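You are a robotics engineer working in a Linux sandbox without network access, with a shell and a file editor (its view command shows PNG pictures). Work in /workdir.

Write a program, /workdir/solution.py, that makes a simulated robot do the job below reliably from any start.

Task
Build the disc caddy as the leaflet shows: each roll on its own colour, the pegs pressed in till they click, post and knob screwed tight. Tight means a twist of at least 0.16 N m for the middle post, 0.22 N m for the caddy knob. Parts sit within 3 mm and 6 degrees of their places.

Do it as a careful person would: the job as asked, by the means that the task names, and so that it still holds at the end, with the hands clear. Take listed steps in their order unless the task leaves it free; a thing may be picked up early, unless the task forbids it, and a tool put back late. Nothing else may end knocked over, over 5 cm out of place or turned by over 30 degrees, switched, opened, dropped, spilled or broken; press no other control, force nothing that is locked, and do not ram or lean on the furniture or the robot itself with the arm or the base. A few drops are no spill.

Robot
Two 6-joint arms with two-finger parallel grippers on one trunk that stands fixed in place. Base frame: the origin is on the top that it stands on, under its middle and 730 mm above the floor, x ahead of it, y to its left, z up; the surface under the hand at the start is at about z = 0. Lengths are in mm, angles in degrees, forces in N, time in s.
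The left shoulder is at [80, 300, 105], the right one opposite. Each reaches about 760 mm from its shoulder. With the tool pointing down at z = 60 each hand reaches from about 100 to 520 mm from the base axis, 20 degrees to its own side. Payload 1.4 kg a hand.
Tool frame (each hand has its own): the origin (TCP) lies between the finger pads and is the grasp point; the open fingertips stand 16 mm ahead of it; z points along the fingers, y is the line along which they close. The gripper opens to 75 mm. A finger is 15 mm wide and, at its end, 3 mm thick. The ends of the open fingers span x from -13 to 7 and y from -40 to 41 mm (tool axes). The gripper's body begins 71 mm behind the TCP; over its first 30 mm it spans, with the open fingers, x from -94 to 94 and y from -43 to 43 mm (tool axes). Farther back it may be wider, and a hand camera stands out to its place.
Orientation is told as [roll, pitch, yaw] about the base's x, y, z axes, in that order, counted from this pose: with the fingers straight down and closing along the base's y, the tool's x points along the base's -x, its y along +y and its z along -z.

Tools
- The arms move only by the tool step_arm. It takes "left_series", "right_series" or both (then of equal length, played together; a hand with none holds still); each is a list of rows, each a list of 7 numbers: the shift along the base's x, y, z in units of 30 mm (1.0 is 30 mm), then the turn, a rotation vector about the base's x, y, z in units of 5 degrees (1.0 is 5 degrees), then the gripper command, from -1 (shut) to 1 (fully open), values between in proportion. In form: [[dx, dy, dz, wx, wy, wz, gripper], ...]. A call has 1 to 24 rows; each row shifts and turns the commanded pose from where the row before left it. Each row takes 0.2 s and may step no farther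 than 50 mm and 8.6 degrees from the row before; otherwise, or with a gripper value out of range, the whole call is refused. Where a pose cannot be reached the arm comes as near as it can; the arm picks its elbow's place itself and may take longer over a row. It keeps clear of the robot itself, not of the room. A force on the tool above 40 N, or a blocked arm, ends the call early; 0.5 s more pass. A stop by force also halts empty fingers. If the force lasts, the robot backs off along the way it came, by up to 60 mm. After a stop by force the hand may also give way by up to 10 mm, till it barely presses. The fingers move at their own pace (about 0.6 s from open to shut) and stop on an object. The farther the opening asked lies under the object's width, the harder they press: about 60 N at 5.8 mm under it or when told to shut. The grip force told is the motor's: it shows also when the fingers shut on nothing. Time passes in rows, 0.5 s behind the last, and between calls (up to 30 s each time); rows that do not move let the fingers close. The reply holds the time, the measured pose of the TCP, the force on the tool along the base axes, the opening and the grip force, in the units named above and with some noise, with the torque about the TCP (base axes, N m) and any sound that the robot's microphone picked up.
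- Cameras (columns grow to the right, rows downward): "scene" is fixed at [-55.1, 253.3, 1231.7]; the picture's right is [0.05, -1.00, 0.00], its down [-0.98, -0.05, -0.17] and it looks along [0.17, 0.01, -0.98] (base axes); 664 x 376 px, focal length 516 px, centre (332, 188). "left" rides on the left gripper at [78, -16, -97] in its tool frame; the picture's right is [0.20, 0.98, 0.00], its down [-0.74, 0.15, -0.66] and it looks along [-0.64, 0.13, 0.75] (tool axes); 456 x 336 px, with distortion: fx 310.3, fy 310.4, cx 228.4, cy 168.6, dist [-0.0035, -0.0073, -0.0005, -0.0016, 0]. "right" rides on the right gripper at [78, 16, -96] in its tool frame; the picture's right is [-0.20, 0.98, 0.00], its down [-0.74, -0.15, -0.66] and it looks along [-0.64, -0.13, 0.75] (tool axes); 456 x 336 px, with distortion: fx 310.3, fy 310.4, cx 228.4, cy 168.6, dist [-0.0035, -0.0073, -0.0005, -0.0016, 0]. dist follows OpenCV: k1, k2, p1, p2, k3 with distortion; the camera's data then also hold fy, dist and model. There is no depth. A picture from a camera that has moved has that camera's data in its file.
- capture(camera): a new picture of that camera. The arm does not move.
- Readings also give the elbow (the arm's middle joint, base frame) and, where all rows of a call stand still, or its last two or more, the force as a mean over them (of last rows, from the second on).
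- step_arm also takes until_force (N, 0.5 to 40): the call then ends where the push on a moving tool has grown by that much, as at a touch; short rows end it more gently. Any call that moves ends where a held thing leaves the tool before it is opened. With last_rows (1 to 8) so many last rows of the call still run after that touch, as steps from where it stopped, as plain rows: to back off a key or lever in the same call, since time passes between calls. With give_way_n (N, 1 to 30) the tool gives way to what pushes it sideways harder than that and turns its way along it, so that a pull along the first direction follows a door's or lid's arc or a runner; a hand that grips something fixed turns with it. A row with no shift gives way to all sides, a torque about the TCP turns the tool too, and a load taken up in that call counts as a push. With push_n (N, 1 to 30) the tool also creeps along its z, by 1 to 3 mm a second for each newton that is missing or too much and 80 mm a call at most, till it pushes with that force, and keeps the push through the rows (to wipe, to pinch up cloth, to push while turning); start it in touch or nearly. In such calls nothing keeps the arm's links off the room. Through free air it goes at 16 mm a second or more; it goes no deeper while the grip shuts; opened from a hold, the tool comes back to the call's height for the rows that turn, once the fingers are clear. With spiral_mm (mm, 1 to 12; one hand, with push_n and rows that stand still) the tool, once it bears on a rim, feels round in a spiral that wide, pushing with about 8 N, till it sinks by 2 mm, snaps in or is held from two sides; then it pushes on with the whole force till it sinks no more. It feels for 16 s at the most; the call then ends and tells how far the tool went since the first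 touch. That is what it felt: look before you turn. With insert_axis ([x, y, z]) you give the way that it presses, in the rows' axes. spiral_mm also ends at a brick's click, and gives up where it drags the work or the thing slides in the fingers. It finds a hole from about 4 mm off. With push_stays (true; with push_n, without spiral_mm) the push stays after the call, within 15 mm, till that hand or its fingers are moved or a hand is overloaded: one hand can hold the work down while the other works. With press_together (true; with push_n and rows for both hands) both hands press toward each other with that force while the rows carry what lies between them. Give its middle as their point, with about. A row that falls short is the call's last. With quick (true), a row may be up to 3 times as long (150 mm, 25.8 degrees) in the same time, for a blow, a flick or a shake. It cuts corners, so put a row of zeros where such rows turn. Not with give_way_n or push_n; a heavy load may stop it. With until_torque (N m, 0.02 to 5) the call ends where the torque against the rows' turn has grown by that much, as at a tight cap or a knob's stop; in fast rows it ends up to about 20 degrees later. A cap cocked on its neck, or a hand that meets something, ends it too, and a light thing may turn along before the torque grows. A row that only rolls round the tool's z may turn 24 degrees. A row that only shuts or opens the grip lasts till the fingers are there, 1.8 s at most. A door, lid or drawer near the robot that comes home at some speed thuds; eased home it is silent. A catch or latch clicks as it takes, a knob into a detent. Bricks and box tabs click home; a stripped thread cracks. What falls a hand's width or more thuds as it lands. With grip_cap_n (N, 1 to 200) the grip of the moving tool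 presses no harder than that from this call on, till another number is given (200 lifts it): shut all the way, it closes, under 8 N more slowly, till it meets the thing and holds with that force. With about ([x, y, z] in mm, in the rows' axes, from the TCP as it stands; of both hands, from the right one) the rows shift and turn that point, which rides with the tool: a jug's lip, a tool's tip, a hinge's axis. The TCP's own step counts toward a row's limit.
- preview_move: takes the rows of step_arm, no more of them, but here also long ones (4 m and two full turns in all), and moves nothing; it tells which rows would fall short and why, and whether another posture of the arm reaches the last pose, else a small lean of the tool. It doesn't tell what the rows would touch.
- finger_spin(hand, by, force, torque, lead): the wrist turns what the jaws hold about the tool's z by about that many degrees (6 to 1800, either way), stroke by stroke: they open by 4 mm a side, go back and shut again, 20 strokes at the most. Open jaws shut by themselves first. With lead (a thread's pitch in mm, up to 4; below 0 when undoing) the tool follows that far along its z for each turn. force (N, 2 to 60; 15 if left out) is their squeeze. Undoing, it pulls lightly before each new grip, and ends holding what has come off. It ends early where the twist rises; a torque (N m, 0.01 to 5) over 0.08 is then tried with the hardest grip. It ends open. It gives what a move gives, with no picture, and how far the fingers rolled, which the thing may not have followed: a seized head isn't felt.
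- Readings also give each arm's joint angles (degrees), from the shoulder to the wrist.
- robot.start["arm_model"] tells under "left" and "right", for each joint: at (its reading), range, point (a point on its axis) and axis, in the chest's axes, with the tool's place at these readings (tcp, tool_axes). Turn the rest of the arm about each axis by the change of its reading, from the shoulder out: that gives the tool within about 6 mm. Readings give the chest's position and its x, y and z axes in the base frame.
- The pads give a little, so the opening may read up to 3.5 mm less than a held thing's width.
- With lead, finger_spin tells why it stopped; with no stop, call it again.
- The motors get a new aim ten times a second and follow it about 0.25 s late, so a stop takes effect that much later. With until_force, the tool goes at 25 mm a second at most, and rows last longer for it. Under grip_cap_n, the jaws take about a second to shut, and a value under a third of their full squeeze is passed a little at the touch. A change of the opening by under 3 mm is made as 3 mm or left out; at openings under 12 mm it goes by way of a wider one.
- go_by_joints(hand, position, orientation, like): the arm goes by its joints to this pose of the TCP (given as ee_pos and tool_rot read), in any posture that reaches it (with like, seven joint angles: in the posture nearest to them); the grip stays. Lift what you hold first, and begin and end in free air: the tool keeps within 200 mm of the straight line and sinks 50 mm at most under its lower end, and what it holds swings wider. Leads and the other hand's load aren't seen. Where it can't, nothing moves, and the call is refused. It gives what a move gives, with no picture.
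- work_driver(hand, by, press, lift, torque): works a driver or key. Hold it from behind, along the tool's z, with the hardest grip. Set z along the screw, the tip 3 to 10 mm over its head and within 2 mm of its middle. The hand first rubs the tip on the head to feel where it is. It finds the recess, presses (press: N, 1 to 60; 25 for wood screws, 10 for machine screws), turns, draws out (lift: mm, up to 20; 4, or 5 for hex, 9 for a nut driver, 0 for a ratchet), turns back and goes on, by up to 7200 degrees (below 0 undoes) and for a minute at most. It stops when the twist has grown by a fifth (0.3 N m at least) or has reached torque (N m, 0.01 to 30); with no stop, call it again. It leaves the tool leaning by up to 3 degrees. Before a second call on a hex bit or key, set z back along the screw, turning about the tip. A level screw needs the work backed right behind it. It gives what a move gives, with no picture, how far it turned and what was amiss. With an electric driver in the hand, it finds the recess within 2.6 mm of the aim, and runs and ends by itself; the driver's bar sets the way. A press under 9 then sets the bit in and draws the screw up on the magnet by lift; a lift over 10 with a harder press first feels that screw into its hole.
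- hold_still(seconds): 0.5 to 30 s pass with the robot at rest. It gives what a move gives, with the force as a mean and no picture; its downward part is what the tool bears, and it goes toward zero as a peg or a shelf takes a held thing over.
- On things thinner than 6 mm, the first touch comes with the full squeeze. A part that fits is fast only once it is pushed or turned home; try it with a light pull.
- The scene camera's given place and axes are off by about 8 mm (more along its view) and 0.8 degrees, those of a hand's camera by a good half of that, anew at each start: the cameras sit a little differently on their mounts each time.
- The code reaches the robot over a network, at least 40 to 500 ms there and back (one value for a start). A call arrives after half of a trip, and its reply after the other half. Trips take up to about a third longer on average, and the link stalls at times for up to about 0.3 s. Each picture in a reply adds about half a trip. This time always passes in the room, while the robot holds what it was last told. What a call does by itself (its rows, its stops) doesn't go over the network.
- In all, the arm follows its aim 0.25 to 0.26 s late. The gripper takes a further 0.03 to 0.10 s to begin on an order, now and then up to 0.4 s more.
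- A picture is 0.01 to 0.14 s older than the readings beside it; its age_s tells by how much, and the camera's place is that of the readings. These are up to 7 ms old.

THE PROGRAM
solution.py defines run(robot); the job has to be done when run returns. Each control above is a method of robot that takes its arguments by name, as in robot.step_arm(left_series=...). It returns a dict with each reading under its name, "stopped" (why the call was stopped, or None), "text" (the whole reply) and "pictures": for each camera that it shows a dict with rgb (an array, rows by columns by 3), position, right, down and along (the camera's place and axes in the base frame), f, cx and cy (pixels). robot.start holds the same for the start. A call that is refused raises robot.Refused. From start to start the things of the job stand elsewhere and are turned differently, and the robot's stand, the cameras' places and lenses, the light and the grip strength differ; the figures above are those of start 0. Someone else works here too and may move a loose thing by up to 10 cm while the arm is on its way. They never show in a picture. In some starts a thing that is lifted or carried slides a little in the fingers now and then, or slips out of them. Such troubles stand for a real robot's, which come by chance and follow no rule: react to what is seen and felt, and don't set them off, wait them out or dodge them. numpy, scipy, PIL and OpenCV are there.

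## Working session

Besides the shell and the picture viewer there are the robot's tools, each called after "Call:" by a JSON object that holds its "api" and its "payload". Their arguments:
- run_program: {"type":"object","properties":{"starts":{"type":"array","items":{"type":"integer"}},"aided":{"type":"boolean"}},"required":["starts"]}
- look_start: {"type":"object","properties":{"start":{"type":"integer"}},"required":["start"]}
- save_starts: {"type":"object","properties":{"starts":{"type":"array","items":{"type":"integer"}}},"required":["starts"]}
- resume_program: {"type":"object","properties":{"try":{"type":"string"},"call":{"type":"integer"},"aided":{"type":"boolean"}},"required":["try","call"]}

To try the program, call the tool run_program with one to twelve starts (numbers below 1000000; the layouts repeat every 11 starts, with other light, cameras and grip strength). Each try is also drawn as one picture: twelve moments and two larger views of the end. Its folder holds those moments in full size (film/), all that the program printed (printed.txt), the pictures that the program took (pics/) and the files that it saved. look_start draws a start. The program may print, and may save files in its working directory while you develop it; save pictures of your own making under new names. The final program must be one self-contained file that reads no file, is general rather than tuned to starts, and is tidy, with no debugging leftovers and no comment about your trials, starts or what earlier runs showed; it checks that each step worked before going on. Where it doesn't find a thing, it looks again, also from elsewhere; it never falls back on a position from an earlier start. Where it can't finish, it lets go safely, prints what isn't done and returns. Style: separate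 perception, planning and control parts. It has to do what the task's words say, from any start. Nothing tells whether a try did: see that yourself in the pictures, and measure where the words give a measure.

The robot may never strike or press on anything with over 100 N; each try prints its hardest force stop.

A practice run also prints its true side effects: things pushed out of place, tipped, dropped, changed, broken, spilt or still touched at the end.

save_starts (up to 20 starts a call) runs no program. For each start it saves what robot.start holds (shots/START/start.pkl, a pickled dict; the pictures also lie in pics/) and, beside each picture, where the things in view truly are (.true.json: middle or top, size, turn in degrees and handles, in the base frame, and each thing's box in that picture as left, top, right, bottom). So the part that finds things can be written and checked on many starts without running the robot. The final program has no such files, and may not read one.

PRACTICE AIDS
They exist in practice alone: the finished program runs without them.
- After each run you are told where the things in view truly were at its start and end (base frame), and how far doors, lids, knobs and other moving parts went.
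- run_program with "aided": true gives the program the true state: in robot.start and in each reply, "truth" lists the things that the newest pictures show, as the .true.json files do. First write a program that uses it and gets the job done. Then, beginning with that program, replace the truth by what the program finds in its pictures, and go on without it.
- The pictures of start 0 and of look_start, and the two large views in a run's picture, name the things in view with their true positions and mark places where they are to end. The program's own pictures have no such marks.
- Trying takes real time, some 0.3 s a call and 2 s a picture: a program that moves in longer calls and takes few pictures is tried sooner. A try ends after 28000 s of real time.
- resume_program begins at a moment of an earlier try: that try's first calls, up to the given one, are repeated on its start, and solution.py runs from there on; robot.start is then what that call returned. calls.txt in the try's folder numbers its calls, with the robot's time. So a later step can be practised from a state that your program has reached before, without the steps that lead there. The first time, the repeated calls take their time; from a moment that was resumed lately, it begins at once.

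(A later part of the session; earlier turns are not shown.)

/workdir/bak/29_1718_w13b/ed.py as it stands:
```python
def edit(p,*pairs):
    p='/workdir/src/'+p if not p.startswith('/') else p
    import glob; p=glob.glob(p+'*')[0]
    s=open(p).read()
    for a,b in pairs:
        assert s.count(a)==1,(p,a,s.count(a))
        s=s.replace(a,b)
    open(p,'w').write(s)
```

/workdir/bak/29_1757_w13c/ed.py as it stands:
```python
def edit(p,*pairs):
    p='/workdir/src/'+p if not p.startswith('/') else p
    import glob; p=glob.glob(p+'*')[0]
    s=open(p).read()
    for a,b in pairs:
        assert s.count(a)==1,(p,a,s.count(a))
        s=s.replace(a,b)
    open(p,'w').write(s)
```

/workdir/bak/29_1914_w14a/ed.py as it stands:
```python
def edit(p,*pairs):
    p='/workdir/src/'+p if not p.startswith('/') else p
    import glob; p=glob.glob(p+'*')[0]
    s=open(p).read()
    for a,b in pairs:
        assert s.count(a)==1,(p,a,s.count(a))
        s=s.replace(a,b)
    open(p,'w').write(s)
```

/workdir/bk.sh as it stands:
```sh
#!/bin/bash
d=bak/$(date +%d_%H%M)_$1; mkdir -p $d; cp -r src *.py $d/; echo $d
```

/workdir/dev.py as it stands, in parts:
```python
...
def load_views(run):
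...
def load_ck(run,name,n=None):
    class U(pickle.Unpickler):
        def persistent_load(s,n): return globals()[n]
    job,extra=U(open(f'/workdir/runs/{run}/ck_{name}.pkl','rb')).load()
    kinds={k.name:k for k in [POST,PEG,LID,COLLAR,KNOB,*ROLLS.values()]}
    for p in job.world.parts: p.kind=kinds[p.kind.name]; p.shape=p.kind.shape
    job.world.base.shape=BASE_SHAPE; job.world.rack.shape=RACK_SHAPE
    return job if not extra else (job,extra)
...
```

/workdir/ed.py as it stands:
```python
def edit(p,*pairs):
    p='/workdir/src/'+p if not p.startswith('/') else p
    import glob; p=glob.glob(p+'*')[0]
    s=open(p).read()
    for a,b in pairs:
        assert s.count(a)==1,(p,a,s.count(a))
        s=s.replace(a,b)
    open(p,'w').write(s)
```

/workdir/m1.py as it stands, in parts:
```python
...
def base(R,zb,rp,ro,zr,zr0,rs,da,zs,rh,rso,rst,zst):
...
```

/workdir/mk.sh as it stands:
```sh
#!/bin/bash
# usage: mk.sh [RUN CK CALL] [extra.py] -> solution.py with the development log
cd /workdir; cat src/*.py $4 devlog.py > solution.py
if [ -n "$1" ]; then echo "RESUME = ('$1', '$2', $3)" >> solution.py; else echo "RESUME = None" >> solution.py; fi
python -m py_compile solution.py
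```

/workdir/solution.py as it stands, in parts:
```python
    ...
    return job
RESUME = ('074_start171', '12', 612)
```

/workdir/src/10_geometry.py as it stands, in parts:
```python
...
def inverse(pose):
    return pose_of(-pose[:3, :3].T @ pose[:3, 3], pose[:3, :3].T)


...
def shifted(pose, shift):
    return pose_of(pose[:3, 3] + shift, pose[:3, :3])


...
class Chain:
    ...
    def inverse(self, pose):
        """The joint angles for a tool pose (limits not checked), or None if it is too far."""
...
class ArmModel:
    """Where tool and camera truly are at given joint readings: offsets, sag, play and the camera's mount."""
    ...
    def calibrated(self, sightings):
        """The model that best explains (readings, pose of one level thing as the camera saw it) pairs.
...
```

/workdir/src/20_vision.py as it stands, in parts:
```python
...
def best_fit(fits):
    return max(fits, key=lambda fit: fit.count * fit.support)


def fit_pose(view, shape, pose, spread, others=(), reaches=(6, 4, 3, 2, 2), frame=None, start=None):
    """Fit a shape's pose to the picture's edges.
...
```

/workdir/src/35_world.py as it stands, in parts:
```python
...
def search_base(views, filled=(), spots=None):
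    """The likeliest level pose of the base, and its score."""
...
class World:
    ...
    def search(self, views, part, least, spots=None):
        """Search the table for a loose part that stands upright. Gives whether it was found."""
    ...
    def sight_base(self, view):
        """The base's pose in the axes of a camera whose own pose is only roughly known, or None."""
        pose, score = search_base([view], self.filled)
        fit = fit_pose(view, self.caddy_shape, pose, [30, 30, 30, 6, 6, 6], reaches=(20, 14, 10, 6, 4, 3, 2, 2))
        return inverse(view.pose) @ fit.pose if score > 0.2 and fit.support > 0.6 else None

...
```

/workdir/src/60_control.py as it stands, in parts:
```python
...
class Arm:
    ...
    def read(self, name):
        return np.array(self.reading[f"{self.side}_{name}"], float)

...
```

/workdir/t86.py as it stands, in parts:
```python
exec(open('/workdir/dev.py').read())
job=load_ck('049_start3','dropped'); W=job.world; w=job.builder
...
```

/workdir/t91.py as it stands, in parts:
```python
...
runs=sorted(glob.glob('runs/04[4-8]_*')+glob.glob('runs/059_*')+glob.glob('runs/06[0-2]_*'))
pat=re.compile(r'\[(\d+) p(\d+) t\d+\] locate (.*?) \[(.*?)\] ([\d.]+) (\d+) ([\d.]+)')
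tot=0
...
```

```bash
cd /workdir && python3 - <<'E'
from ed import edit
edit('35',('''        """The base's pose in the axes of a camera whose own pose is only roughly known, or None."""
        pose, score = search_base([view], self.filled)
        fit = fit_pose(view, self.caddy_shape, pose, [30, 30, 30, 6, 6, 6], reaches=(20, 14, 10, 6, 4, 3, 2, 2))
        return inverse(view.pose) @ fit.pose if score > 0.2 and fit.support > 0.6 else None
''','''        """The base's pose in the axes of a camera whose own pose is only roughly known, or None."""
        if self.base.pose is None:
            pose, score = search_base([view])
            if score < 0.2:
                return None
            starts, least = [pose], 0.6
        else:
            shifts = itertools.product((0, -25, 25), range(-45, 46, 15))
            starts, least = [shifted(self.base.pose, view.pose[:3, :2] @ shift) for shift in shifts], 0.7
        fit = best_fit(fit_pose(view, self.caddy_shape, start, [30, 30, 30, 6, 6, 6], (), (20, 14, 10, 6, 4, 3, 2, 2))
                       for start in starts)
        note("sighted", fit.pose[:3, 3], round(fit.support, 2), fit.count)  # DEV
        return inverse(view.pose) @ fit.pose if fit.support > least else None
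'''))
E
cat > /tmp/h2.py <<'E'
exec(open('/workdir/dev.py').read())
import glob,os
sup=[]
def note(*a): sup.append(a[2])
for run in ('074_start171','069_start165','067_start137','067_start139','068_start142','056_start6','061_start96','045_start52','052_start3'):
    try:
        s,L,V=load_views(run)
        m=[re.match(r'\[(\d+) p(\d+) ',l) for l in open(f'/workdir/runs/{run}/notes.txt') if 'calibrated right' in l][-1]
        call,p=int(m[1]),int(m[2])
        cks=[re.search(r'CHECKPOINT (\w+) call (\d+)',l) for l in open(f'/workdir/runs/{run}/notes.txt')]
        cks=[(c[1],int(c[2])) for c in cks if c]
        before=[c for c in cks if c[1]<call]
        job=load_ck(run,before[-1][0] if before else cks[0][0])
        if isinstance(job,tuple): job=job[0]
        w=job.world
        if not before:
            for part in w.parts: part.mounted=False
        arm=[a for a in (job.builder.arm,job.helper.arm) if a.side=='right'][0]
        S=[]; sup.clear()
        for k in range(p-7,p+1):
            v=V[k]; v.cast=np.zeros(3); seen=w.sight_base(v)
            if seen is not None: S.append((v.angles,seen))
        m,b,mi=ArmModel(arm.chain,V[p].e['mount']).calibrated(S); print(run,sum(x.mounted for x in w.parts),sup,'\n   ',m.errors.round(1),(b[:3,3]-w.base.position).round(),mi.round(1))
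    except Exception as e: print(run,repr(e))
E
python3 /tmp/h2.py
```

```text
074_start171 12 [0.85, 0.86, 0.84, 0.84, 0.88, 0.87, 0.8, 0.88] 
    [ 0.  -0.2  1.   1.5 -0.1 -2.1  0.   0.   0.6 -0.5 -0.1  0.3] [-13.   1.   0.] [1.3 1.2 1.2 0.6 0.8 0.8 2.1 1.9]
069_start165 13 [0.61, 0.83, 0.56, 0.8, 0.88, 0.88, 0.9, 0.86] 
    [ 0.   0.3 -0.   1.9 -1.9  2.5  0.   0.2  1.   0.2  0.  -0.1] [-18.   5.  -0.] [0.9 0.9 0.6 0.7 1.1 0.6]
067_start137 IndexError('list index out of range')
067_start139 IndexError('list index out of range')
068_start142 IndexError('list index out of range')
056_start6 0 [0.67, 0.73, 0.72, 0.7, 0.69, 0.69, 0.73, 0.72] 
    [-0.  -0.3 -0.5  1.8 -0.3 -1.8  0.1  0.1  0.6  0.1  0.   0.1] [-13.   4.  -0.] [2.  0.6 1.2 1.  0.9]
061_start96 5 [0.81, 0.8, 0.8, 0.83, 0.82, 0.81, 0.83, 0.8] 
    [ 0.   0.7 -0.8 -1.2  0.5 -1.5 -0.   0.1 -0.1  0.5  0.   0.3] [ 8. -3. -0.] [6.7 4.5 0.6 1.5 2.7 3.2 5.5 0.5]
045_start52 17 [0.85, 0.82, 0.84, 0.79, 0.74, 0.81, 0.85, 0.71] 
    [ 0.   1.2 -1.4 -0.9  0.2 -1.8 -0.   0.   0.2  0.   0.   0.3] [ 6. -2.  0.] [0.8 1.5 2.  1.6 1.6 1.  3.1 1.3]
052_start3 IndexError('list index out of range')
```

```bash
cd /workdir && python3 - <<'E'
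from ed import edit
edit('35',('''            pose, score = search_base([view])
            if score < 0.2:
                return None
            starts, least = [pose], 0.6
        else:
            shifts = itertools.product((0, -25, 25), range(-45, 46, 15))
            starts, least = [shifted(self.base.pose, view.pose[:3, :2] @ shift) for shift in shifts], 0.7
''','''            pose, score = search_base([view])
            if score < 0.2:
                return None
            starts = [pose]
        else:
            shifts = itertools.product((0, -25, 25), range(-45, 46, 15))
            starts = [shifted(self.base.pose, view.pose[:3, :2] @ shift) for shift in shifts]
'''),('if fit.support > least else None','if fit.support > 0.6 else None'))
E
python3 /tmp/h2.py | grep -A1 -e 069 -e 056; ./bk.sh w14b; ./mk.sh 074_start171 12 612
```

```text
069_start165 13 [0.61, 0.83, 0.56, 0.8, 0.88, 0.88, 0.9, 0.86] 
    [ 0.  -0.6  1.5  1.3 -2.4  1.9  0.   0.1  1.6 -0.2  0.  -0. ] [-23.   4.   0.] [24.8  3.3  1.1  1.5  0.9  1.2  1.5]
--
056_start6 0 [0.67, 0.73, 0.72, 0.7, 0.69, 0.69, 0.73, 0.72] 
    [ 0.   0.3 -0.2  1.8 -0.4 -1.9  0.   0.1  0.7  0.1  0.1  0.1] [-13.   5.  -0.] [1.2 1.6 0.9 1.3 2.  2.9 1.2 1.2]
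bak/29_2041_w14b
```

Call:
{"api": "resume_program", "payload": {"try": "074_start171", "call": 612, "aided": true}}

```text
start 171: the program ran to its end; ended at 1417 s after 474 calls; force stops 0; side effects: none; picture: runs/076_start171/film.png
truly, at the start (base frame, mm): caddy base middle [248.0, 312.0, 18.0], turned -97.0 degrees; disc roll middle [270.0, 44.0, 24.0], turned 84.0 degrees; disc roll middle [156.0, 136.0, 24.0], turned 78.0 degrees; disc roll middle [254.0, 148.0, 24.0], turned 94.0 degrees; disc roll middle [190.0, 52.0, 24.0], turned 84.0 degrees; disc roll middle [374.0, 140.0, 24.0], turned 101.0 degrees; caddy lid middle [385.0, 576.0, 13.0], turned 86.0 degrees; brass collar middle [352.0, 52.0, 8.0], turned 107.0 degrees; guide peg middle [95.0, 658.0, 48.0], turned 104.0 degrees; guide peg middle [105.0, 619.0, 48.0], turned 104.0 degrees; guide peg middle [114.0, 581.0, 48.0], turned 104.0 degrees; guide peg middle [124.0, 542.0, 48.0], turned 104.0 degrees; guide peg middle [134.0, 503.0, 48.0], turned 104.0 degrees; guide peg middle [141.0, 670.0, 48.0], turned 104.0 degrees; guide peg middle [151.0, 631.0, 48.0], turned 104.0 degrees; guide peg middle [161.0, 592.0, 48.0], turned 104.0 degrees
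truly, at the end (base frame, mm): caddy base middle [248.0, 312.0, 18.0], turned -97.0 degrees; disc roll middle [192.0, 318.0, 46.0], turned -99.0 degrees; disc roll middle [224.0, 259.0, 46.0], turned 64.0 degrees; disc roll middle [291.0, 271.0, 46.0], turned 130.0 degrees; disc roll middle [299.0, 339.0, 46.0], turned 141.0 degrees; disc roll middle [237.0, 368.0, 46.0], turned -171.0 degrees; caddy lid middle [248.0, 311.0, 127.0], turned 49.0 degrees; brass collar middle [248.0, 312.0, 148.0], turned 162.0 degrees; guide peg middle [294.0, 236.0, 64.0], turned -61.0 degrees; guide peg middle [190.0, 245.0, 64.0], turned 33.0 degrees; guide peg middle [167.0, 347.0, 64.0], turned 86.0 degrees; guide peg middle [256.0, 400.0, 64.0], turned 25.0 degrees; guide peg middle [311.0, 374.0, 64.0], turned 44.0 degrees; guide peg middle [334.0, 332.0, 64.0], turned 117.0 degrees; guide peg middle [327.0, 272.0, 65.0], turned 27.0 degrees; guide peg middle [234.0, 225.0, 65.0], turned 10.0 degrees
The caddy is built.
```

```bash
cd /workdir && grep -v -e preview_move -e settle -e rack runs/076_start171/notes.txt | cut -c1-150 | sed -n '1,24p'; grep -c preview_move runs/076_start171/notes.txt
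```

```text
[664 p0 t0] grip peg 0 34
[664 p0 t0] ===== peg
[716 p0 t0] grip peg 0 34
[725 p3 t859] grasp miss 1.834578450266661 [-0.07  0.12 -0.03]
[727 p3 t862] opening 10.5 54.1 held [-0.67  0.3  70.73]
[729 p3 t863] bring peg 33 twist -45
[733 p4 t871] held peg [-0.   -0.   -0.41  0.02 -0.    0.  ] 0.83 34 [ 1.75 -0.12  1.09  0.07  2.55 -0.  ] 0.82 37
[733 p4 t871] base [-0.57 -3.08 -0.26 -0.69  0.11 -0.27] 0.8 940
[735 p5 t874] held peg [-0.26 -0.1  -0.28  0.02 -0.09  0.  ] 0.88 37 [ 6.93 -0.59  2.72  0.22  8.4   0.  ] 0.9 45
[735 p5 t874] base [ 0.53  0.47  0.67 -0.46 -0.19  0.07] 0.71 766
[736 p5 t875] aligned 0.5 [ 0.24 -0.37 13.95]
[737 p5 t876] down 3 [ 0.1  -0.68  4.99] [1.3 0.6 4.4]
[739 p5 t878] press [ 0.6  -1.   -1.4   0.13 -0.15 -0.11] [-0.3  0.5  6.4] False
[740 p5 t880] press [ 0.2  -1.   -2.9   0.06 -0.22 -0.01] [-0.2  0.3 11.2] False
[740 p5 t880] pressed [-0.21 -1.5   2.18] None
[742 p5 t882]   ! step_arm ['heard: snap']
[742 p5 t882] press [ 0.6  -1.5  -4.7  -0.28  0.02  0.11] [ 0.6  1.4 13.7] True
[742 p5 t882] pressed [-0.42 -1.88 -2.05] True
[744 p5 t884] CHECKPOINT 13 call 744
[748 p5 t884] grip peg 0 37
[748 p5 t884] ===== peg
[752 p5 t884] grip peg 0 37
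[761 p8 t901] grasp miss 0.3702818757760708 [ 0.08 -0.06 -0.26]
[762 p8 t903] opening 10.5 54.3 held [-0.94 -0.08 71.67]
137
```

```bash
cd /workdir && ./mk.sh
```

```text
(no output)
```

Call:
{"api": "run_program", "payload": {"starts": [178,179,180,181,182,183,184,185,186,187,188,193]}}

```text
start 178: the program ran to its end; ended at 1279 s after 854 calls; force stops 0; side effects: none; picture: runs/077_start178/film.png
truly, at the start (base frame, mm): caddy base middle [322.0, 357.0, 18.0], turned -95.0 degrees; disc roll middle [296.0, 115.0, 24.0], turned 97.0 degrees; disc roll middle [134.0, 224.0, 24.0], turned 99.0 degrees; disc roll middle [214.0, 187.0, 24.0], turned 93.0 degrees; disc roll middle [107.0, 121.0, 24.0], turned 54.0 degrees; caddy lid middle [427.0, 602.0, 13.0], turned 86.0 degrees; brass collar middle [354.0, 70.0, 8.0], turned 82.0 degrees; middle post middle [426.0, 43.0, 72.0], turned 93.0 degrees; caddy knob middle [287.0, 11.0, 19.0], turned 87.0 degrees; blossom disc middle [381.0, -187.0, 35.0], turned -90.0 degrees; blossom disc middle [343.0, -187.0, 35.0], turned -90.0 degrees; tree foot middle [305.0, -378.0, 16.0], turned -90.0 degrees; blossom disc middle [305.0, -187.0, 35.0], turned -90.0 degrees; leaflet middle [574.0, -317.0, 133.0], turned -90.0 degrees; blossom rack middle [305.0, -187.0, 12.0], turned -90.0 degrees; blossom disc middle [267.0, -187.0, 35.0], turned -90.0 degrees
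truly, at the end (base frame, mm): caddy base middle [322.0, 357.0, 18.0], turned -95.0 degrees; disc roll middle [264.0, 361.0, 46.0], turned -89.0 degrees; disc roll middle [366.0, 319.0, 46.0], turned 162.0 degrees; disc roll middle [372.0, 387.0, 46.0], turned 130.0 degrees; disc roll middle [310.0, 414.0, 46.0], turned -137.0 degrees; caddy lid middle [322.0, 357.0, 127.0], turned 58.0 degrees; brass collar middle [322.0, 357.0, 148.0], turned 126.0 degrees; guide peg middle [407.0, 380.0, 64.0], turned -75.0 degrees; guide peg middle [240.0, 389.0, 64.0], turned 24.0 degrees; guide peg middle [235.0, 340.0, 64.0], turned 59.0 degrees; guide peg middle [279.0, 434.0, 64.0], turned 39.0 degrees; guide peg middle [382.0, 421.0, 64.0], turned 17.0 degrees; middle post middle [322.0, 357.0, 94.0], turned -158.0 degrees; caddy knob middle [322.0, 357.0, 175.0], turned -168.0 degrees; tree foot middle [305.0, -378.0, 16.0], turned -90.0 degrees; peg block middle [167.0, 625.0, 9.0], turned -105.0 degrees
The caddy is built.

start 179: the program ran to its end; ended at 1322 s after 898 calls; force stops 0; side effects: none; picture: runs/077_start179/film.png
truly, at the start (base frame, mm): caddy base middle [297.0, 276.0, 18.0], turned -91.0 degrees; disc roll middle [321.0, 17.0, 24.0], turned 86.0 degrees; disc roll middle [115.0, 109.0, 24.0], turned 126.0 degrees; disc roll middle [290.0, 112.0, 24.0], turned 83.0 degrees; disc roll middle [209.0, 62.0, 24.0], turned 102.0 degrees; disc roll middle [372.0, 121.0, 24.0], turned 73.0 degrees; caddy lid middle [401.0, 532.0, 13.0], turned 95.0 degrees; brass collar middle [393.0, 35.0, 8.0], turned 101.0 degrees; guide peg middle [146.0, 588.0, 48.0], turned 95.0 degrees; guide peg middle [149.0, 548.0, 48.0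], turned 95.0 degrees; guide peg middle [153.0, 508.0, 48.0], turned 95.0 degrees; guide peg middle [156.0, 468.0, 48.0], turned 95.0 degrees; guide peg middle [194.0, 592.0, 48.0], turned 95.0 degrees; guide peg middle [197.0, 552.0, 48.0], turned 95.0 degrees; guide peg middle [201.0, 512.0, 48.0], turned 95.0 degrees; middle post middle [353.0, -58.0, 72.0], turned 91.0 degrees
truly, at the end (base frame, mm): caddy base middle [296.0, 276.0, 18.0], turned -92.0 degrees; disc roll middle [238.0, 277.0, 46.0], turned 7.0 degrees; disc roll middle [278.0, 221.0, 46.0], turned 132.0 degrees; disc roll middle [341.0, 241.0, 46.0], turned 140.0 degrees; disc roll middle [344.0, 308.0, 46.0], turned 164.0 degrees; disc roll middle [280.0, 332.0, 46.0], turned 172.0 degrees; caddy lid middle [297.0, 276.0, 127.0], turned 61.0 degrees; brass collar middle [296.0, 276.0, 148.0], turned 135.0 degrees; guide peg middle [349.0, 205.0, 64.0], turned 33.0 degrees; guide peg middle [245.0, 204.0, 64.0], turned -7.0 degrees; guide peg middle [212.0, 303.0, 64.0], turned -35.0 degrees; guide peg middle [296.0, 365.0, 64.0], turned 47.0 degrees; guide peg middle [353.0, 344.0, 64.0], turned 75.0 degrees; guide peg middle [380.0, 304.0, 64.0], turned 57.0 degrees; guide peg middle [378.0, 244.0, 64.0], turned 34.0 degrees; guide peg middle [291.0, 188.0, 64.0], turned 2.0 degrees
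Trouble: the yellow roll is not where it was
The caddy is built.

start 180: the program ran to its end; ended at 1389 s after 874 calls; force stops 0; side effects: none; picture: runs/077_start180/film.png
truly, at the start (base frame, mm): caddy base middle [318.0, 265.0, 18.0], turned -88.0 degrees; disc roll middle [307.0, -5.0, 24.0], turned 89.0 degrees; disc roll middle [124.0, 135.0, 24.0], turned 84.0 degrees; disc roll middle [205.0, 107.0, 24.0], turned 104.0 degrees; disc roll middle [221.0, -4.0, 24.0], turned 100.0 degrees; disc roll middle [295.0, 74.0, 24.0], turned 96.0 degrees; caddy lid middle [432.0, 516.0, 13.0], turned 93.0 degrees; brass collar middle [397.0, 6.0, 8.0], turned 122.0 degrees; guide peg middle [171.0, 592.0, 48.0], turned 66.0 degrees; guide peg middle [155.0, 556.0, 48.0], turned 66.0 degrees; guide peg middle [138.0, 519.0, 48.0], turned 66.0 degrees; guide peg middle [122.0, 483.0, 48.0], turned 66.0 degrees; guide peg middle [105.0, 447.0, 48.0], turned 66.0 degrees; guide peg middle [215.0, 573.0, 48.0], turned 66.0 degrees; guide peg middle [199.0, 536.0, 48.0], turned 66.0 degrees; guide peg middle [182.0, 500.0, 48.0], turned 66.0 degrees
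truly, at the end (base frame, mm): caddy base middle [318.0, 265.0, 18.0], turned -88.0 degrees; disc roll middle [260.0, 263.0, 46.0], turned 16.0 degrees; disc roll middle [301.0, 210.0, 46.0], turned 122.0 degrees; disc roll middle [366.0, 234.0, 46.0], turned 83.0 degrees; disc roll middle [363.0, 301.0, 46.0], turned 164.0 degrees; disc roll middle [298.0, 321.0, 46.0], turned -148.0 degrees; caddy lid middle [318.0, 265.0, 127.0], turned 54.0 degrees; brass collar middle [318.0, 264.0, 148.0], turned -133.0 degrees; guide peg middle [399.0, 298.0, 64.0], turned 22.0 degrees; guide peg middle [375.0, 197.0, 64.0], turned -27.0 degrees; guide peg middle [271.0, 190.0, 64.0], turned -39.0 degrees; guide peg middle [232.0, 286.0, 64.0], turned 19.0 degrees; guide peg middle [311.0, 353.0, 64.0], turned -36.0 degrees; guide peg middle [402.0, 238.0, 64.0], turned 10.0 degrees; guide peg middle [318.0, 177.0, 64.0], turned -23.0 degrees; guide peg middle [234.0, 238.0, 64.0], turned -24.0 degrees
Trouble: the green roll is not where it was
The caddy is built.

start 181: the program ran to its end; ended at 1462 s after 1026 calls; force stops 0; side effects: none; picture: runs/077_start181/film.png
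truly, at the start (base frame, mm): caddy base middle [298.0, 257.0, 18.0], turned -81.0 degrees; disc roll middle [337.0, -38.0, 24.0], turned 119.0 degrees; disc roll middle [122.0, 160.0, 24.0], turned 117.0 degrees; disc roll middle [252.0, 74.0, 24.0], turned 88.0 degrees; disc roll middle [156.0, 62.0, 24.0], turned 56.0 degrees; disc roll middle [370.0, 69.0, 24.0], turned 111.0 degrees; caddy lid middle [414.0, 531.0, 13.0], turned 82.0 degrees; brass collar middle [436.0, 86.0, 8.0], turned 100.0 degrees; guide peg middle [184.0, 581.0, 48.0], turned 58.0 degrees; guide peg middle [163.0, 548.0, 48.0], turned 58.0 degrees; guide peg middle [141.0, 514.0, 48.0], turned 58.0 degrees; guide peg middle [120.0, 480.0, 48.0], turned 58.0 degrees; guide peg middle [98.0, 447.0, 48.0], turned 58.0 degrees; guide peg middle [225.0, 556.0, 48.0], turned 58.0 degrees; guide peg middle [203.0, 522.0, 48.0], turned 58.0 degrees; guide peg middle [182.0, 488.0, 48.0], turned 58.0 degrees
truly, at the end (base frame, mm): caddy base middle [298.0, 257.0, 18.0], turned -81.0 degrees; disc roll middle [240.0, 248.0, 46.0], turned 39.0 degrees; disc roll middle [289.0, 200.0, 46.0], turned 164.0 degrees; disc roll middle [349.0, 231.0, 46.0], turned 148.0 degrees; disc roll middle [338.0, 299.0, 46.0], turned 177.0 degrees; disc roll middle [271.0, 308.0, 46.0], turned 78.0 degrees; caddy lid middle [298.0, 256.0, 127.0], turned 41.0 degrees; brass collar middle [297.0, 257.0, 148.0], turned 101.0 degrees; guide peg middle [375.0, 300.0, 64.0], turned 45.0 degrees; guide peg middle [281.0, 343.0, 64.0], turned 2.0 degrees; guide peg middle [210.0, 268.0, 64.0], turned -61.0 degrees; guide peg middle [260.0, 177.0, 64.0], turned -43.0 degrees; guide peg middle [362.0, 197.0, 64.0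], turned -68.0 degrees; guide peg middle [341.0, 334.0, 64.0], turned 28.0 degrees; guide peg middle [238.0, 322.0, 64.0], turned 1.0 degrees; guide peg middle [218.0, 220.0, 64.0], turned -23.0 degrees
Trouble: stopped on the way: stopped in row 5 (left hand): the held thing left the tool; the commanded pose is now the measured one
Trouble: stopped on the way: stopped in row 6 (left hand): the held thing left the tool; the commanded pose is now the measured one
Trouble: stopped on the way: stopped in row 7 (left hand): the held thing left the tool; the commanded pose is now the measured one
Trouble: stopped on the way: stopped in row 5 (left hand): the held thing left the tool; the commanded pose is now the measured one
The caddy is built.

start 182: the program ran to its end; ended at 1392 s after 1161 calls; force stops 0; side effects: none; picture: runs/077_start182/film.png
truly, at the start (base frame, mm): caddy base middle [248.0, 312.0, 18.0], turned -97.0 degrees; disc roll middle [270.0, 44.0, 24.0], turned 84.0 degrees; disc roll middle [156.0, 136.0, 24.0], turned 78.0 degrees; disc roll middle [254.0, 148.0, 24.0], turned 94.0 degrees; disc roll middle [190.0, 52.0, 24.0], turned 84.0 degrees; disc roll middle [374.0, 140.0, 24.0], turned 101.0 degrees; caddy lid middle [385.0, 576.0, 13.0], turned 86.0 degrees; brass collar middle [352.0, 52.0, 8.0], turned 107.0 degrees; guide peg middle [95.0, 658.0, 48.0], turned 104.0 degrees; guide peg middle [105.0, 619.0, 48.0], turned 104.0 degrees; guide peg middle [114.0, 581.0, 48.0], turned 104.0 degrees; guide peg middle [124.0, 542.0, 48.0], turned 104.0 degrees; guide peg middle [134.0, 503.0, 48.0], turned 104.0 degrees; guide peg middle [141.0, 670.0, 48.0], turned 104.0 degrees; guide peg middle [151.0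, 631.0, 48.0], turned 104.0 degrees; guide peg middle [161.0, 592.0, 48.0], turned 104.0 degrees
truly, at the end (base frame, mm): caddy base middle [248.0, 312.0, 18.0], turned -97.0 degrees; disc roll middle [190.0, 320.0, 46.0], turned -98.0 degrees; disc roll middle [224.0, 260.0, 46.0], turned 63.0 degrees; disc roll middle [291.0, 272.0, 46.0], turned 131.0 degrees; disc roll middle [300.0, 339.0, 46.0], turned 141.0 degrees; disc roll middle [236.0, 369.0, 46.0], turned -172.0 degrees; caddy lid middle [249.0, 312.0, 127.0], turned 49.0 degrees; brass collar middle [248.0, 312.0, 148.0], turned 160.0 degrees; guide peg middle [294.0, 236.0, 64.0], turned -64.0 degrees; guide peg middle [190.0, 245.0, 64.0], turned 29.0 degrees; guide peg middle [167.0, 347.0, 64.0], turned 86.0 degrees; guide peg middle [256.0, 400.0, 64.0], turned 30.0 degrees; guide peg middle [311.0, 374.0, 64.0], turned 42.0 degrees; guide peg middle [334.0, 332.0, 64.0], turned 122.0 degrees; guide peg middle [327.0, 272.0, 64.0], turned 28.0 degrees; guide peg middle [234.0, 225.0, 64.0], turned 5.0 degrees
The caddy is built.

start 183: the program ran to its end; ended at 1467 s after 939 calls; force stops 0; side effects: none; picture: runs/077_start183/film.png
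truly, at the start (base frame, mm): caddy base middle [281.0, 265.0, 18.0], turned -92.0 degrees; disc roll middle [305.0, 21.0, 24.0], turned 81.0 degrees; disc roll middle [94.0, 136.0, 24.0], turned 126.0 degrees; disc roll middle [303.0, 98.0, 24.0], turned 82.0 degrees; disc roll middle [195.0, -8.0, 24.0], turned 98.0 degrees; disc roll middle [392.0, 84.0, 24.0], turned 108.0 degrees; caddy lid middle [406.0, 522.0, 13.0], turned 89.0 degrees; brass collar middle [399.0, 4.0, 8.0], turned 110.0 degrees; guide peg middle [208.0, 626.0, 48.0], turned 69.0 degrees; guide peg middle [194.0, 589.0, 48.0], turned 69.0 degrees; guide peg middle [180.0, 552.0, 48.0], turned 69.0 degrees; guide peg middle [165.0, 514.0, 48.0], turned 69.0 degrees; guide peg middle [151.0, 477.0, 48.0], turned 69.0 degrees; guide peg middle [253.0, 609.0, 48.0], turned 69.0 degrees; guide peg middle [239.0, 572.0, 48.0], turned 69.0 degrees; guide peg middle [224.0, 534.0, 48.0], turned 69.0 degrees
truly, at the end (base frame, mm): caddy base middle [281.0, 265.0, 18.0], turned -92.0 degrees; disc roll middle [224.0, 267.0, 46.0], turned -2.0 degrees; disc roll middle [261.0, 211.0, 46.0], turned 172.0 degrees; disc roll middle [326.0, 229.0, 46.0], turned 128.0 degrees; disc roll middle [328.0, 297.0, 46.0], turned 165.0 degrees; disc roll middle [264.0, 321.0, 46.0], turned -156.0 degrees; caddy lid middle [281.0, 265.0, 127.0], turned 46.0 degrees; brass collar middle [281.0, 265.0, 148.0], turned 146.0 degrees; guide peg middle [365.0, 293.0, 64.0], turned 76.0 degrees; guide peg middle [333.0, 194.0, 64.0], turned 9.0 degrees; guide peg middle [229.0, 194.0, 64.0], turned -33.0 degrees; guide peg middle [197.0, 293.0, 64.0], turned 35.0 degrees; guide peg middle [281.0, 354.0, 64.0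], turned 12.0 degrees; guide peg middle [363.0, 232.0, 64.0], turned 59.0 degrees; guide peg middle [274.0, 177.0, 64.0], turned -21.0 degrees; guide peg middle [195.0, 244.0, 64.0], turned -47.0 degrees
The caddy is built.

start 184: the program ran to its end; ended at 1388 s after 920 calls; force stops 0; side effects: none; picture: runs/077_start184/film.png
truly, at the start (base frame, mm): caddy base middle [283.0, 153.0, 18.0], turned -83.0 degrees; disc roll middle [295.0, -97.0, 24.0], turned 89.0 degrees; disc roll middle [106.0, 83.0, 24.0], turned 96.0 degrees; disc roll middle [264.0, -15.0, 24.0], turned 115.0 degrees; disc roll middle [159.0, -103.0, 24.0], turned 69.0 degrees; disc roll middle [368.0, -12.0, 24.0], turned 88.0 degrees; caddy lid middle [419.0, 441.0, 13.0], turned 86.0 degrees; brass collar middle [385.0, -79.0, 8.0], turned 109.0 degrees; guide peg middle [146.0, 507.0, 48.0], turned 112.0 degrees; guide peg middle [161.0, 470.0, 48.0], turned 112.0 degrees; guide peg middle [207.0, 359.0, 48.0], turned 112.0 degrees; guide peg middle [190.0, 525.0, 48.0], turned 112.0 degrees; guide peg middle [236.0, 414.0, 48.0], turned 112.0 degrees; guide peg middle [251.0, 377.0, 48.0], turned 112.0 degrees; middle post middle [316.0, -195.0, 72.0], turned 84.0 degrees; caddy knob middle [261.0, -208.0, 19.0], turned 105.0 degrees
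truly, at the end (base frame, mm): caddy base middle [282.0, 153.0, 18.0], turned -83.0 degrees; disc roll middle [225.0, 147.0, 46.0], turned 16.0 degrees; disc roll middle [271.0, 97.0, 46.0], turned 111.0 degrees; disc roll middle [332.0, 125.0, 46.0], turned -176.0 degrees; disc roll middle [325.0, 192.0, 46.0], turned 149.0 degrees; disc roll middle [258.0, 206.0, 46.0], turned -153.0 degrees; caddy lid middle [283.0, 153.0, 127.0], turned 35.0 degrees; brass collar middle [283.0, 153.0, 148.0], turned 111.0 degrees; guide peg middle [345.0, 91.0, 64.0], turned 57.0 degrees; guide peg middle [243.0, 74.0, 64.0], turned 0.0 degrees; guide peg middle [195.0, 167.0, 64.0], turned 2.0 degrees; guide peg middle [268.0, 240.0, 64.0], turned 29.0 degrees; guide peg middle [328.0, 229.0, 64.0], turned 49.0 degrees; guide peg middle [361.0, 194.0, 64.0], turned 113.0 degrees; guide peg middle [369.0, 134.0, 64.0], turned 18.0 degrees; guide peg middle [291.0, 65.0, 64.0], turned -3.0 degrees
Trouble: the lid is not where it was
The caddy is built.

start 185: the program ran to its end; ended at 1880 s after 1148 calls; force stops 0; side effects: none; picture: runs/077_start185/film.png
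truly, at the start (base frame, mm): caddy base middle [260.0, 47.0, 18.0], turned -88.0 degrees; disc roll middle [294.0, -179.0, 24.0], turned 75.0 degrees; disc roll middle [154.0, -114.0, 24.0], turned 102.0 degrees; disc roll middle [291.0, -107.0, 24.0], turned 88.0 degrees; disc roll middle [168.0, -195.0, 24.0], turned 83.0 degrees; disc roll middle [396.0, -104.0, 24.0], turned 94.0 degrees; caddy lid middle [482.0, 301.0, 13.0], turned 99.0 degrees; brass collar middle [375.0, -166.0, 8.0], turned 85.0 degrees; guide peg middle [177.0, 299.0, 48.0], turned 74.0 degrees; guide peg middle [166.0, 261.0, 48.0], turned 74.0 degrees; guide peg middle [155.0, 222.0, 48.0], turned 74.0 degrees; guide peg middle [235.0, 324.0, 48.0], turned 74.0 degrees; guide peg middle [223.0, 286.0, 48.0], turned 74.0 degrees; guide peg middle [212.0, 247.0, 48.0], turned 74.0 degrees; guide peg middle [201.0, 209.0, 48.0], turned 74.0 degrees; middle post middle [371.0, -300.0, 72.0], turned 78.0 degrees
truly, at the end (base frame, mm): caddy base middle [260.0, 47.0, 18.0], turned -89.0 degrees; disc roll middle [203.0, 47.0, 46.0], turned 128.0 degrees; disc roll middle [245.0, -8.0, 46.0], turned 45.0 degrees; disc roll middle [309.0, 15.0, 46.0], turned -176.0 degrees; disc roll middle [306.0, 84.0, 46.0], turned 85.0 degrees; disc roll middle [241.0, 103.0, 46.0], turned 111.0 degrees; caddy lid middle [261.0, 47.0, 127.0], turned 47.0 degrees; brass collar middle [261.0, 47.0, 148.0], turned 60.0 degrees; guide peg middle [317.0, -21.0, 64.0], turned 74.0 degrees; guide peg middle [255.0, 135.0, 64.0], turned 117.0 degrees; guide peg middle [344.0, 19.0, 64.0], turned -101.0 degrees; guide peg middle [209.0, 119.0, 64.0], turned 42.0 degrees; guide peg middle [313.0, 118.0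, 64.0], turned 26.0 degrees; middle post middle [260.0, 47.0, 94.0], turned 169.0 degrees; caddy knob middle [260.0, 47.0, 175.0], turned -120.0 degrees; blossom disc middle [248.0, -388.0, 35.0], turned -90.0 degrees
Trouble: the yellow roll is not where it was
Trouble: the green roll is not where it was
Trouble: the knob cannot be taken
The caddy is built.

start 186: the program ran to its end; ended at 1442 s after 940 calls; force stops 0; side effects: none; picture: runs/077_start186/film.png
truly, at the start (base frame, mm): caddy base middle [297.0, 262.0, 18.0], turned -93.0 degrees; disc roll middle [290.0, 10.0, 24.0], turned 77.0 degrees; disc roll middle [125.0, 133.0, 24.0], turned 101.0 degrees; disc roll middle [273.0, 84.0, 24.0], turned 86.0 degrees; disc roll middle [187.0, 2.0, 24.0], turned 50.0 degrees; disc roll middle [384.0, 95.0, 24.0], turned 72.0 degrees; caddy lid middle [433.0, 531.0, 13.0], turned 90.0 degrees; brass collar middle [352.0, -2.0, 8.0], turned 79.0 degrees; guide peg middle [121.0, 588.0, 48.0], turned 108.0 degrees; guide peg middle [133.0, 550.0, 48.0], turned 108.0 degrees; guide peg middle [146.0, 512.0, 48.0], turned 108.0 degrees; guide peg middle [158.0, 474.0, 48.0], turned 108.0 degrees; guide peg middle [170.0, 436.0, 48.0], turned 108.0 degrees; guide peg middle [167.0, 603.0, 48.0], turned 108.0 degrees; guide peg middle [179.0, 565.0, 48.0], turned 108.0 degrees; guide peg middle [191.0, 527.0, 48.0], turned 108.0 degrees
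truly, at the end (base frame, mm): caddy base middle [297.0, 262.0, 18.0], turned -93.0 degrees; disc roll middle [239.0, 265.0, 46.0], turned -2.0 degrees; disc roll middle [276.0, 208.0, 46.0], turned 129.0 degrees; disc roll middle [341.0, 225.0, 46.0], turned 132.0 degrees; disc roll middle [346.0, 292.0, 46.0], turned 117.0 degrees; disc roll middle [282.0, 317.0, 46.0], turned 170.0 degrees; caddy lid middle [297.0, 262.0, 127.0], turned 78.0 degrees; brass collar middle [296.0, 262.0, 148.0], turned 121.0 degrees; guide peg middle [347.0, 190.0, 64.0], turned -35.0 degrees; guide peg middle [243.0, 192.0, 64.0], turned 1.0 degrees; guide peg middle [213.0, 291.0, 64.0], turned -25.0 degrees; guide peg middle [298.0, 350.0, 64.0], turned 52.0 degrees; guide peg middle [355.0, 328.0, 64.0], turned 63.0 degrees; guide peg middle [381.0, 288.0, 64.0], turned 78.0 degrees; guide peg middle [378.0, 227.0, 64.0], turned 42.0 degrees; guide peg middle [289.0, 174.0, 64.0], turned 18.0 degrees
Trouble: stopped on the way: stopped in row 5 (left hand): the held thing left the tool; the commanded pose is now the measured one
The caddy is built.

start 187: the program ran to its end; ended at 1382 s after 1014 calls; force stops 0; side effects: none; picture: runs/077_start187/film.png
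truly, at the start (base frame, mm): caddy base middle [283.0, 427.0, 18.0], turned -92.0 degrees; disc roll middle [227.0, 147.0, 24.0], turned 96.0 degrees; disc roll middle [172.0, 244.0, 24.0], turned 96.0 degrees; disc roll middle [243.0, 248.0, 24.0], turned 85.0 degrees; disc roll middle [114.0, 126.0, 24.0], turned 86.0 degrees; disc roll middle [351.0, 251.0, 24.0], turned 100.0 degrees; caddy lid middle [321.0, 715.0, 13.0], turned 97.0 degrees; brass collar middle [365.0, 179.0, 8.0], turned 81.0 degrees; guide peg middle [72.0, 715.0, 48.0], turned 90.0 degrees; guide peg middle [72.0, 675.0, 48.0], turned 90.0 degrees; guide peg middle [72.0, 635.0, 48.0], turned 90.0 degrees; guide peg middle [72.0, 595.0, 48.0], turned 90.0 degrees; guide peg middle [72.0, 555.0, 48.0], turned 90.0 degrees; guide peg middle [120.0, 715.0, 48.0], turned 90.0 degrees; guide peg middle [120.0, 675.0, 48.0], turned 90.0 degrees; guide peg middle [120.0, 635.0, 48.0], turned 90.0 degrees
truly, at the end (base frame, mm): caddy base middle [283.0, 427.0, 18.0], turned -92.0 degrees; disc roll middle [226.0, 429.0, 46.0], turned 126.0 degrees; disc roll middle [264.0, 372.0, 46.0], turned 104.0 degrees; disc roll middle [329.0, 390.0, 46.0], turned 105.0 degrees; disc roll middle [332.0, 458.0, 46.0], turned 159.0 degrees; disc roll middle [267.0, 482.0, 46.0], turned 176.0 degrees; caddy lid middle [282.0, 427.0, 127.0], turned 68.0 degrees; brass collar middle [282.0, 427.0, 148.0], turned 131.0 degrees; guide peg middle [335.0, 355.0, 64.0], turned -77.0 degrees; guide peg middle [231.0, 356.0, 64.0], turned 16.0 degrees; guide peg middle [199.0, 455.0, 64.0], turned 50.0 degrees; guide peg middle [283.0, 515.0, 64.0], turned 68.0 degrees; guide peg middle [340.0, 494.0, 64.0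], turned 23.0 degrees; guide peg middle [367.0, 454.0, 64.0], turned -59.0 degrees; guide peg middle [365.0, 393.0, 64.0], turned 11.0 degrees; guide peg middle [276.0, 339.0, 64.0], turned 15.0 degrees
The caddy is built.

start 188: the program ran to its end; ended at 1471 s after 948 calls; force stops 0; side effects: none; picture: runs/077_start188/film.png
truly, at the start (base frame, mm): caddy base middle [271.0, 271.0, 18.0], turned -95.0 degrees; disc roll middle [274.0, -3.0, 24.0], turned 86.0 degrees; disc roll middle [100.0, 146.0, 24.0], turned 88.0 degrees; disc roll middle [259.0, 116.0, 24.0], turned 91.0 degrees; disc roll middle [122.0, 42.0, 24.0], turned 100.0 degrees; disc roll middle [364.0, 59.0, 24.0], turned 64.0 degrees; caddy lid middle [434.0, 539.0, 13.0], turned 82.0 degrees; brass collar middle [376.0, -11.0, 8.0], turned 64.0 degrees; guide peg middle [171.0, 600.0, 48.0], turned 96.0 degrees; guide peg middle [175.0, 561.0, 48.0], turned 96.0 degrees; guide peg middle [179.0, 521.0, 48.0], turned 96.0 degrees; guide peg middle [183.0, 481.0, 48.0], turned 96.0 degrees; guide peg middle [187.0, 441.0, 48.0], turned 96.0 degrees; guide peg middle [219.0, 605.0, 48.0], turned 96.0 degrees; guide peg middle [223.0, 565.0, 48.0], turned 96.0 degrees; guide peg middle [227.0, 526.0, 48.0], turned 96.0 degrees
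truly, at the end (base frame, mm): caddy base middle [271.0, 271.0, 18.0], turned -95.0 degrees; disc roll middle [213.0, 275.0, 46.0], turned 7.0 degrees; disc roll middle [247.0, 217.0, 46.0], turned 54.0 degrees; disc roll middle [313.0, 233.0, 46.0], turned 134.0 degrees; disc roll middle [319.0, 300.0, 46.0], turned 171.0 degrees; disc roll middle [257.0, 328.0, 46.0], turned 164.0 degrees; caddy lid middle [270.0, 272.0, 127.0], turned 43.0 degrees; brass collar middle [271.0, 272.0, 148.0], turned 103.0 degrees; guide peg middle [319.0, 197.0, 64.0], turned 65.0 degrees; guide peg middle [215.0, 203.0, 64.0], turned -1.0 degrees; guide peg middle [188.0, 303.0, 64.0], turned 71.0 degrees; guide peg middle [275.0, 359.0, 65.0], turned 51.0 degrees; guide peg middle [331.0, 336.0, 64.0], turned 55.0 degrees; guide peg middle [356.0, 294.0, 64.0], turned 79.0 degrees; guide peg middle [350.0, 234.0, 64.0], turned 37.0 degrees; guide peg middle [260.0, 184.0, 64.0], turned 14.0 degrees
The caddy is built.

start 193: the program ran to its end; ended at 1401 s after 1130 calls; force stops 0; side effects: none; picture: runs/077_start193/film.png
truly, at the start (base frame, mm): caddy base middle [248.0, 312.0, 18.0], turned -97.0 degrees; disc roll middle [270.0, 44.0, 24.0], turned 84.0 degrees; disc roll middle [156.0, 136.0, 24.0], turned 78.0 degrees; disc roll middle [254.0, 148.0, 24.0], turned 94.0 degrees; disc roll middle [190.0, 52.0, 24.0], turned 84.0 degrees; disc roll middle [374.0, 140.0, 24.0], turned 101.0 degrees; caddy lid middle [385.0, 576.0, 13.0], turned 86.0 degrees; brass collar middle [352.0, 52.0, 8.0], turned 107.0 degrees; guide peg middle [95.0, 658.0, 48.0], turned 104.0 degrees; guide peg middle [105.0, 619.0, 48.0], turned 104.0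 degrees; guide peg middle [114.0, 581.0, 48.0], turned 104.0 degrees; guide peg middle [124.0, 542.0, 48.0], turned 104.0 degrees; guide peg middle [134.0, 503.0, 48.0], turned 104.0 degrees; guide peg middle [141.0, 670.0, 48.0], turned 104.0 degrees; guide peg middle [151.0, 631.0, 48.0], turned 104.0 degrees; guide peg middle [161.0, 592.0, 48.0], turned 104.0 degrees
truly, at the end (base frame, mm): caddy base middle [248.0, 312.0, 18.0], turned -97.0 degrees; disc roll middle [190.0, 319.0, 46.0], turned -98.0 degrees; disc roll middle [223.0, 260.0, 46.0], turned 64.0 degrees; disc roll middle [290.0, 272.0, 46.0], turned 130.0 degrees; disc roll middle [298.0, 340.0, 46.0], turned 145.0 degrees; disc roll middle [238.0, 368.0, 46.0], turned -169.0 degrees; caddy lid middle [249.0, 313.0, 127.0], turned 51.0 degrees; brass collar middle [248.0, 312.0, 148.0], turned 152.0 degrees; guide peg middle [294.0, 236.0, 64.0], turned -71.0 degrees; guide peg middle [190.0, 246.0, 64.0], turned 28.0 degrees; guide peg middle [167.0, 347.0, 64.0], turned 87.0 degrees; guide peg middle [256.0, 400.0, 64.0], turned 35.0 degrees; guide peg middle [311.0, 374.0, 64.0], turned 51.0 degrees; guide peg middle [334.0, 332.0, 64.0], turned -73.0 degrees; guide peg middle [327.0, 272.0, 64.0], turned 39.0 degrees; guide peg middle [234.0, 225.0, 64.0], turned 6.0 degrees
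The caddy is built.
```

```bash
cd /workdir && ls && cat final.sh && ./final.sh && wc solution.py
```

```text
__pycache__
bak
bk.sh
dev.py
devba.py
devlog.py
devpeaks.txt
e1.py
e2.py
e3.py
e4.py
e5.py
ed.py
explib.py
f_drop.py
f_look.py
f_pegs.py
f_rod.py
f_stop.py
fake.py
final.sh
m1.py
m2.py
m3.py
m4.py
mk.sh
mont.py
nt.sh
old
p_mast.py
p_self.py
pics
pk.sh
runs
shots
show.py
sm.sh
solution.py
src
start0
synth.py
t10.py
t11.py
t12.py
t13.py
t14.py
t15.py
t16.py
t17.py
t18.py
t19.py
t20.py
t21.py
t22.py
t23.py
t24.py
t25.py
t26.py
t27.py
t28.py
t29.py
t30.py
t31.py
t32.py
t33.py
t34.py
t35.py
t36.py
t37.py
t38.py
t4.py
t40.py
t41.py
t42.py
t43.py
t44.py
t45.py
t46.py
t47.py
t48.py
t49.py
t5.py
t50.py
t51.py
t52.py
t53.py
t54.py
t55.py
t56.py
t57.py
t58.py
t6.py
t60.py
t61.py
t62.py
t63.py
t64.py
t65.py
t66.py
t67.py
t68.py
t69.py
t7.py
t70.py
t71.py
t72.py
t73.py
t74.py
t75.py
t76.py
t77.py
t8.py
t80.py
t81.py
t82.py
t83.py
t84.py
t85.py
t86.py
t87.py
t88.py
t89.py
t9.py
t90.py
t91.py
t92.py
t93.py
tmp
x1.py
x2.py
x3.py
x4.py
x5.py
#!/bin/bash
# builds the tidy solution.py (no development log)
cd /workdir; cat src/*.py | grep -v '# DEV$' > solution.py
python - <<'P'
import ast,re
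s=open('/workdir/solution.py').read(); t=ast.parse(s)
names=set()
for n in ast.walk(t):
    if isinstance(n,(ast.FunctionDef,ast.ClassDef)): names.add(n.name)
    elif isinstance(n,ast.Name) and isinstance(n.ctx,ast.Store): names.add(n.id)
    elif isinstance(n,ast.Attribute) and isinstance(n.ctx,ast.Store): names.add(n.attr)
    elif isinstance(n,ast.arg): names.add(n.arg)
    elif isinstance(n,ast.alias): names.add((n.asname or n.name).split('.')[0])
print('used once:',sorted(n for n in names if len(re.findall(r'\b'+n+r'\b',s))<2))
print('lines',s.count('\n'),'longest',max(map(len,s.split('\n'))),'over 120:',sum(len(l)>120 for l in s.split('\n')), 'dev words:',re.findall(r'\bnote\(|checkpoint|resumed|DEV',s))
P
used once: []
lines 2377 longest 121 over 120: 1 dev words: []
  2377  13192 112452 solution.py
```

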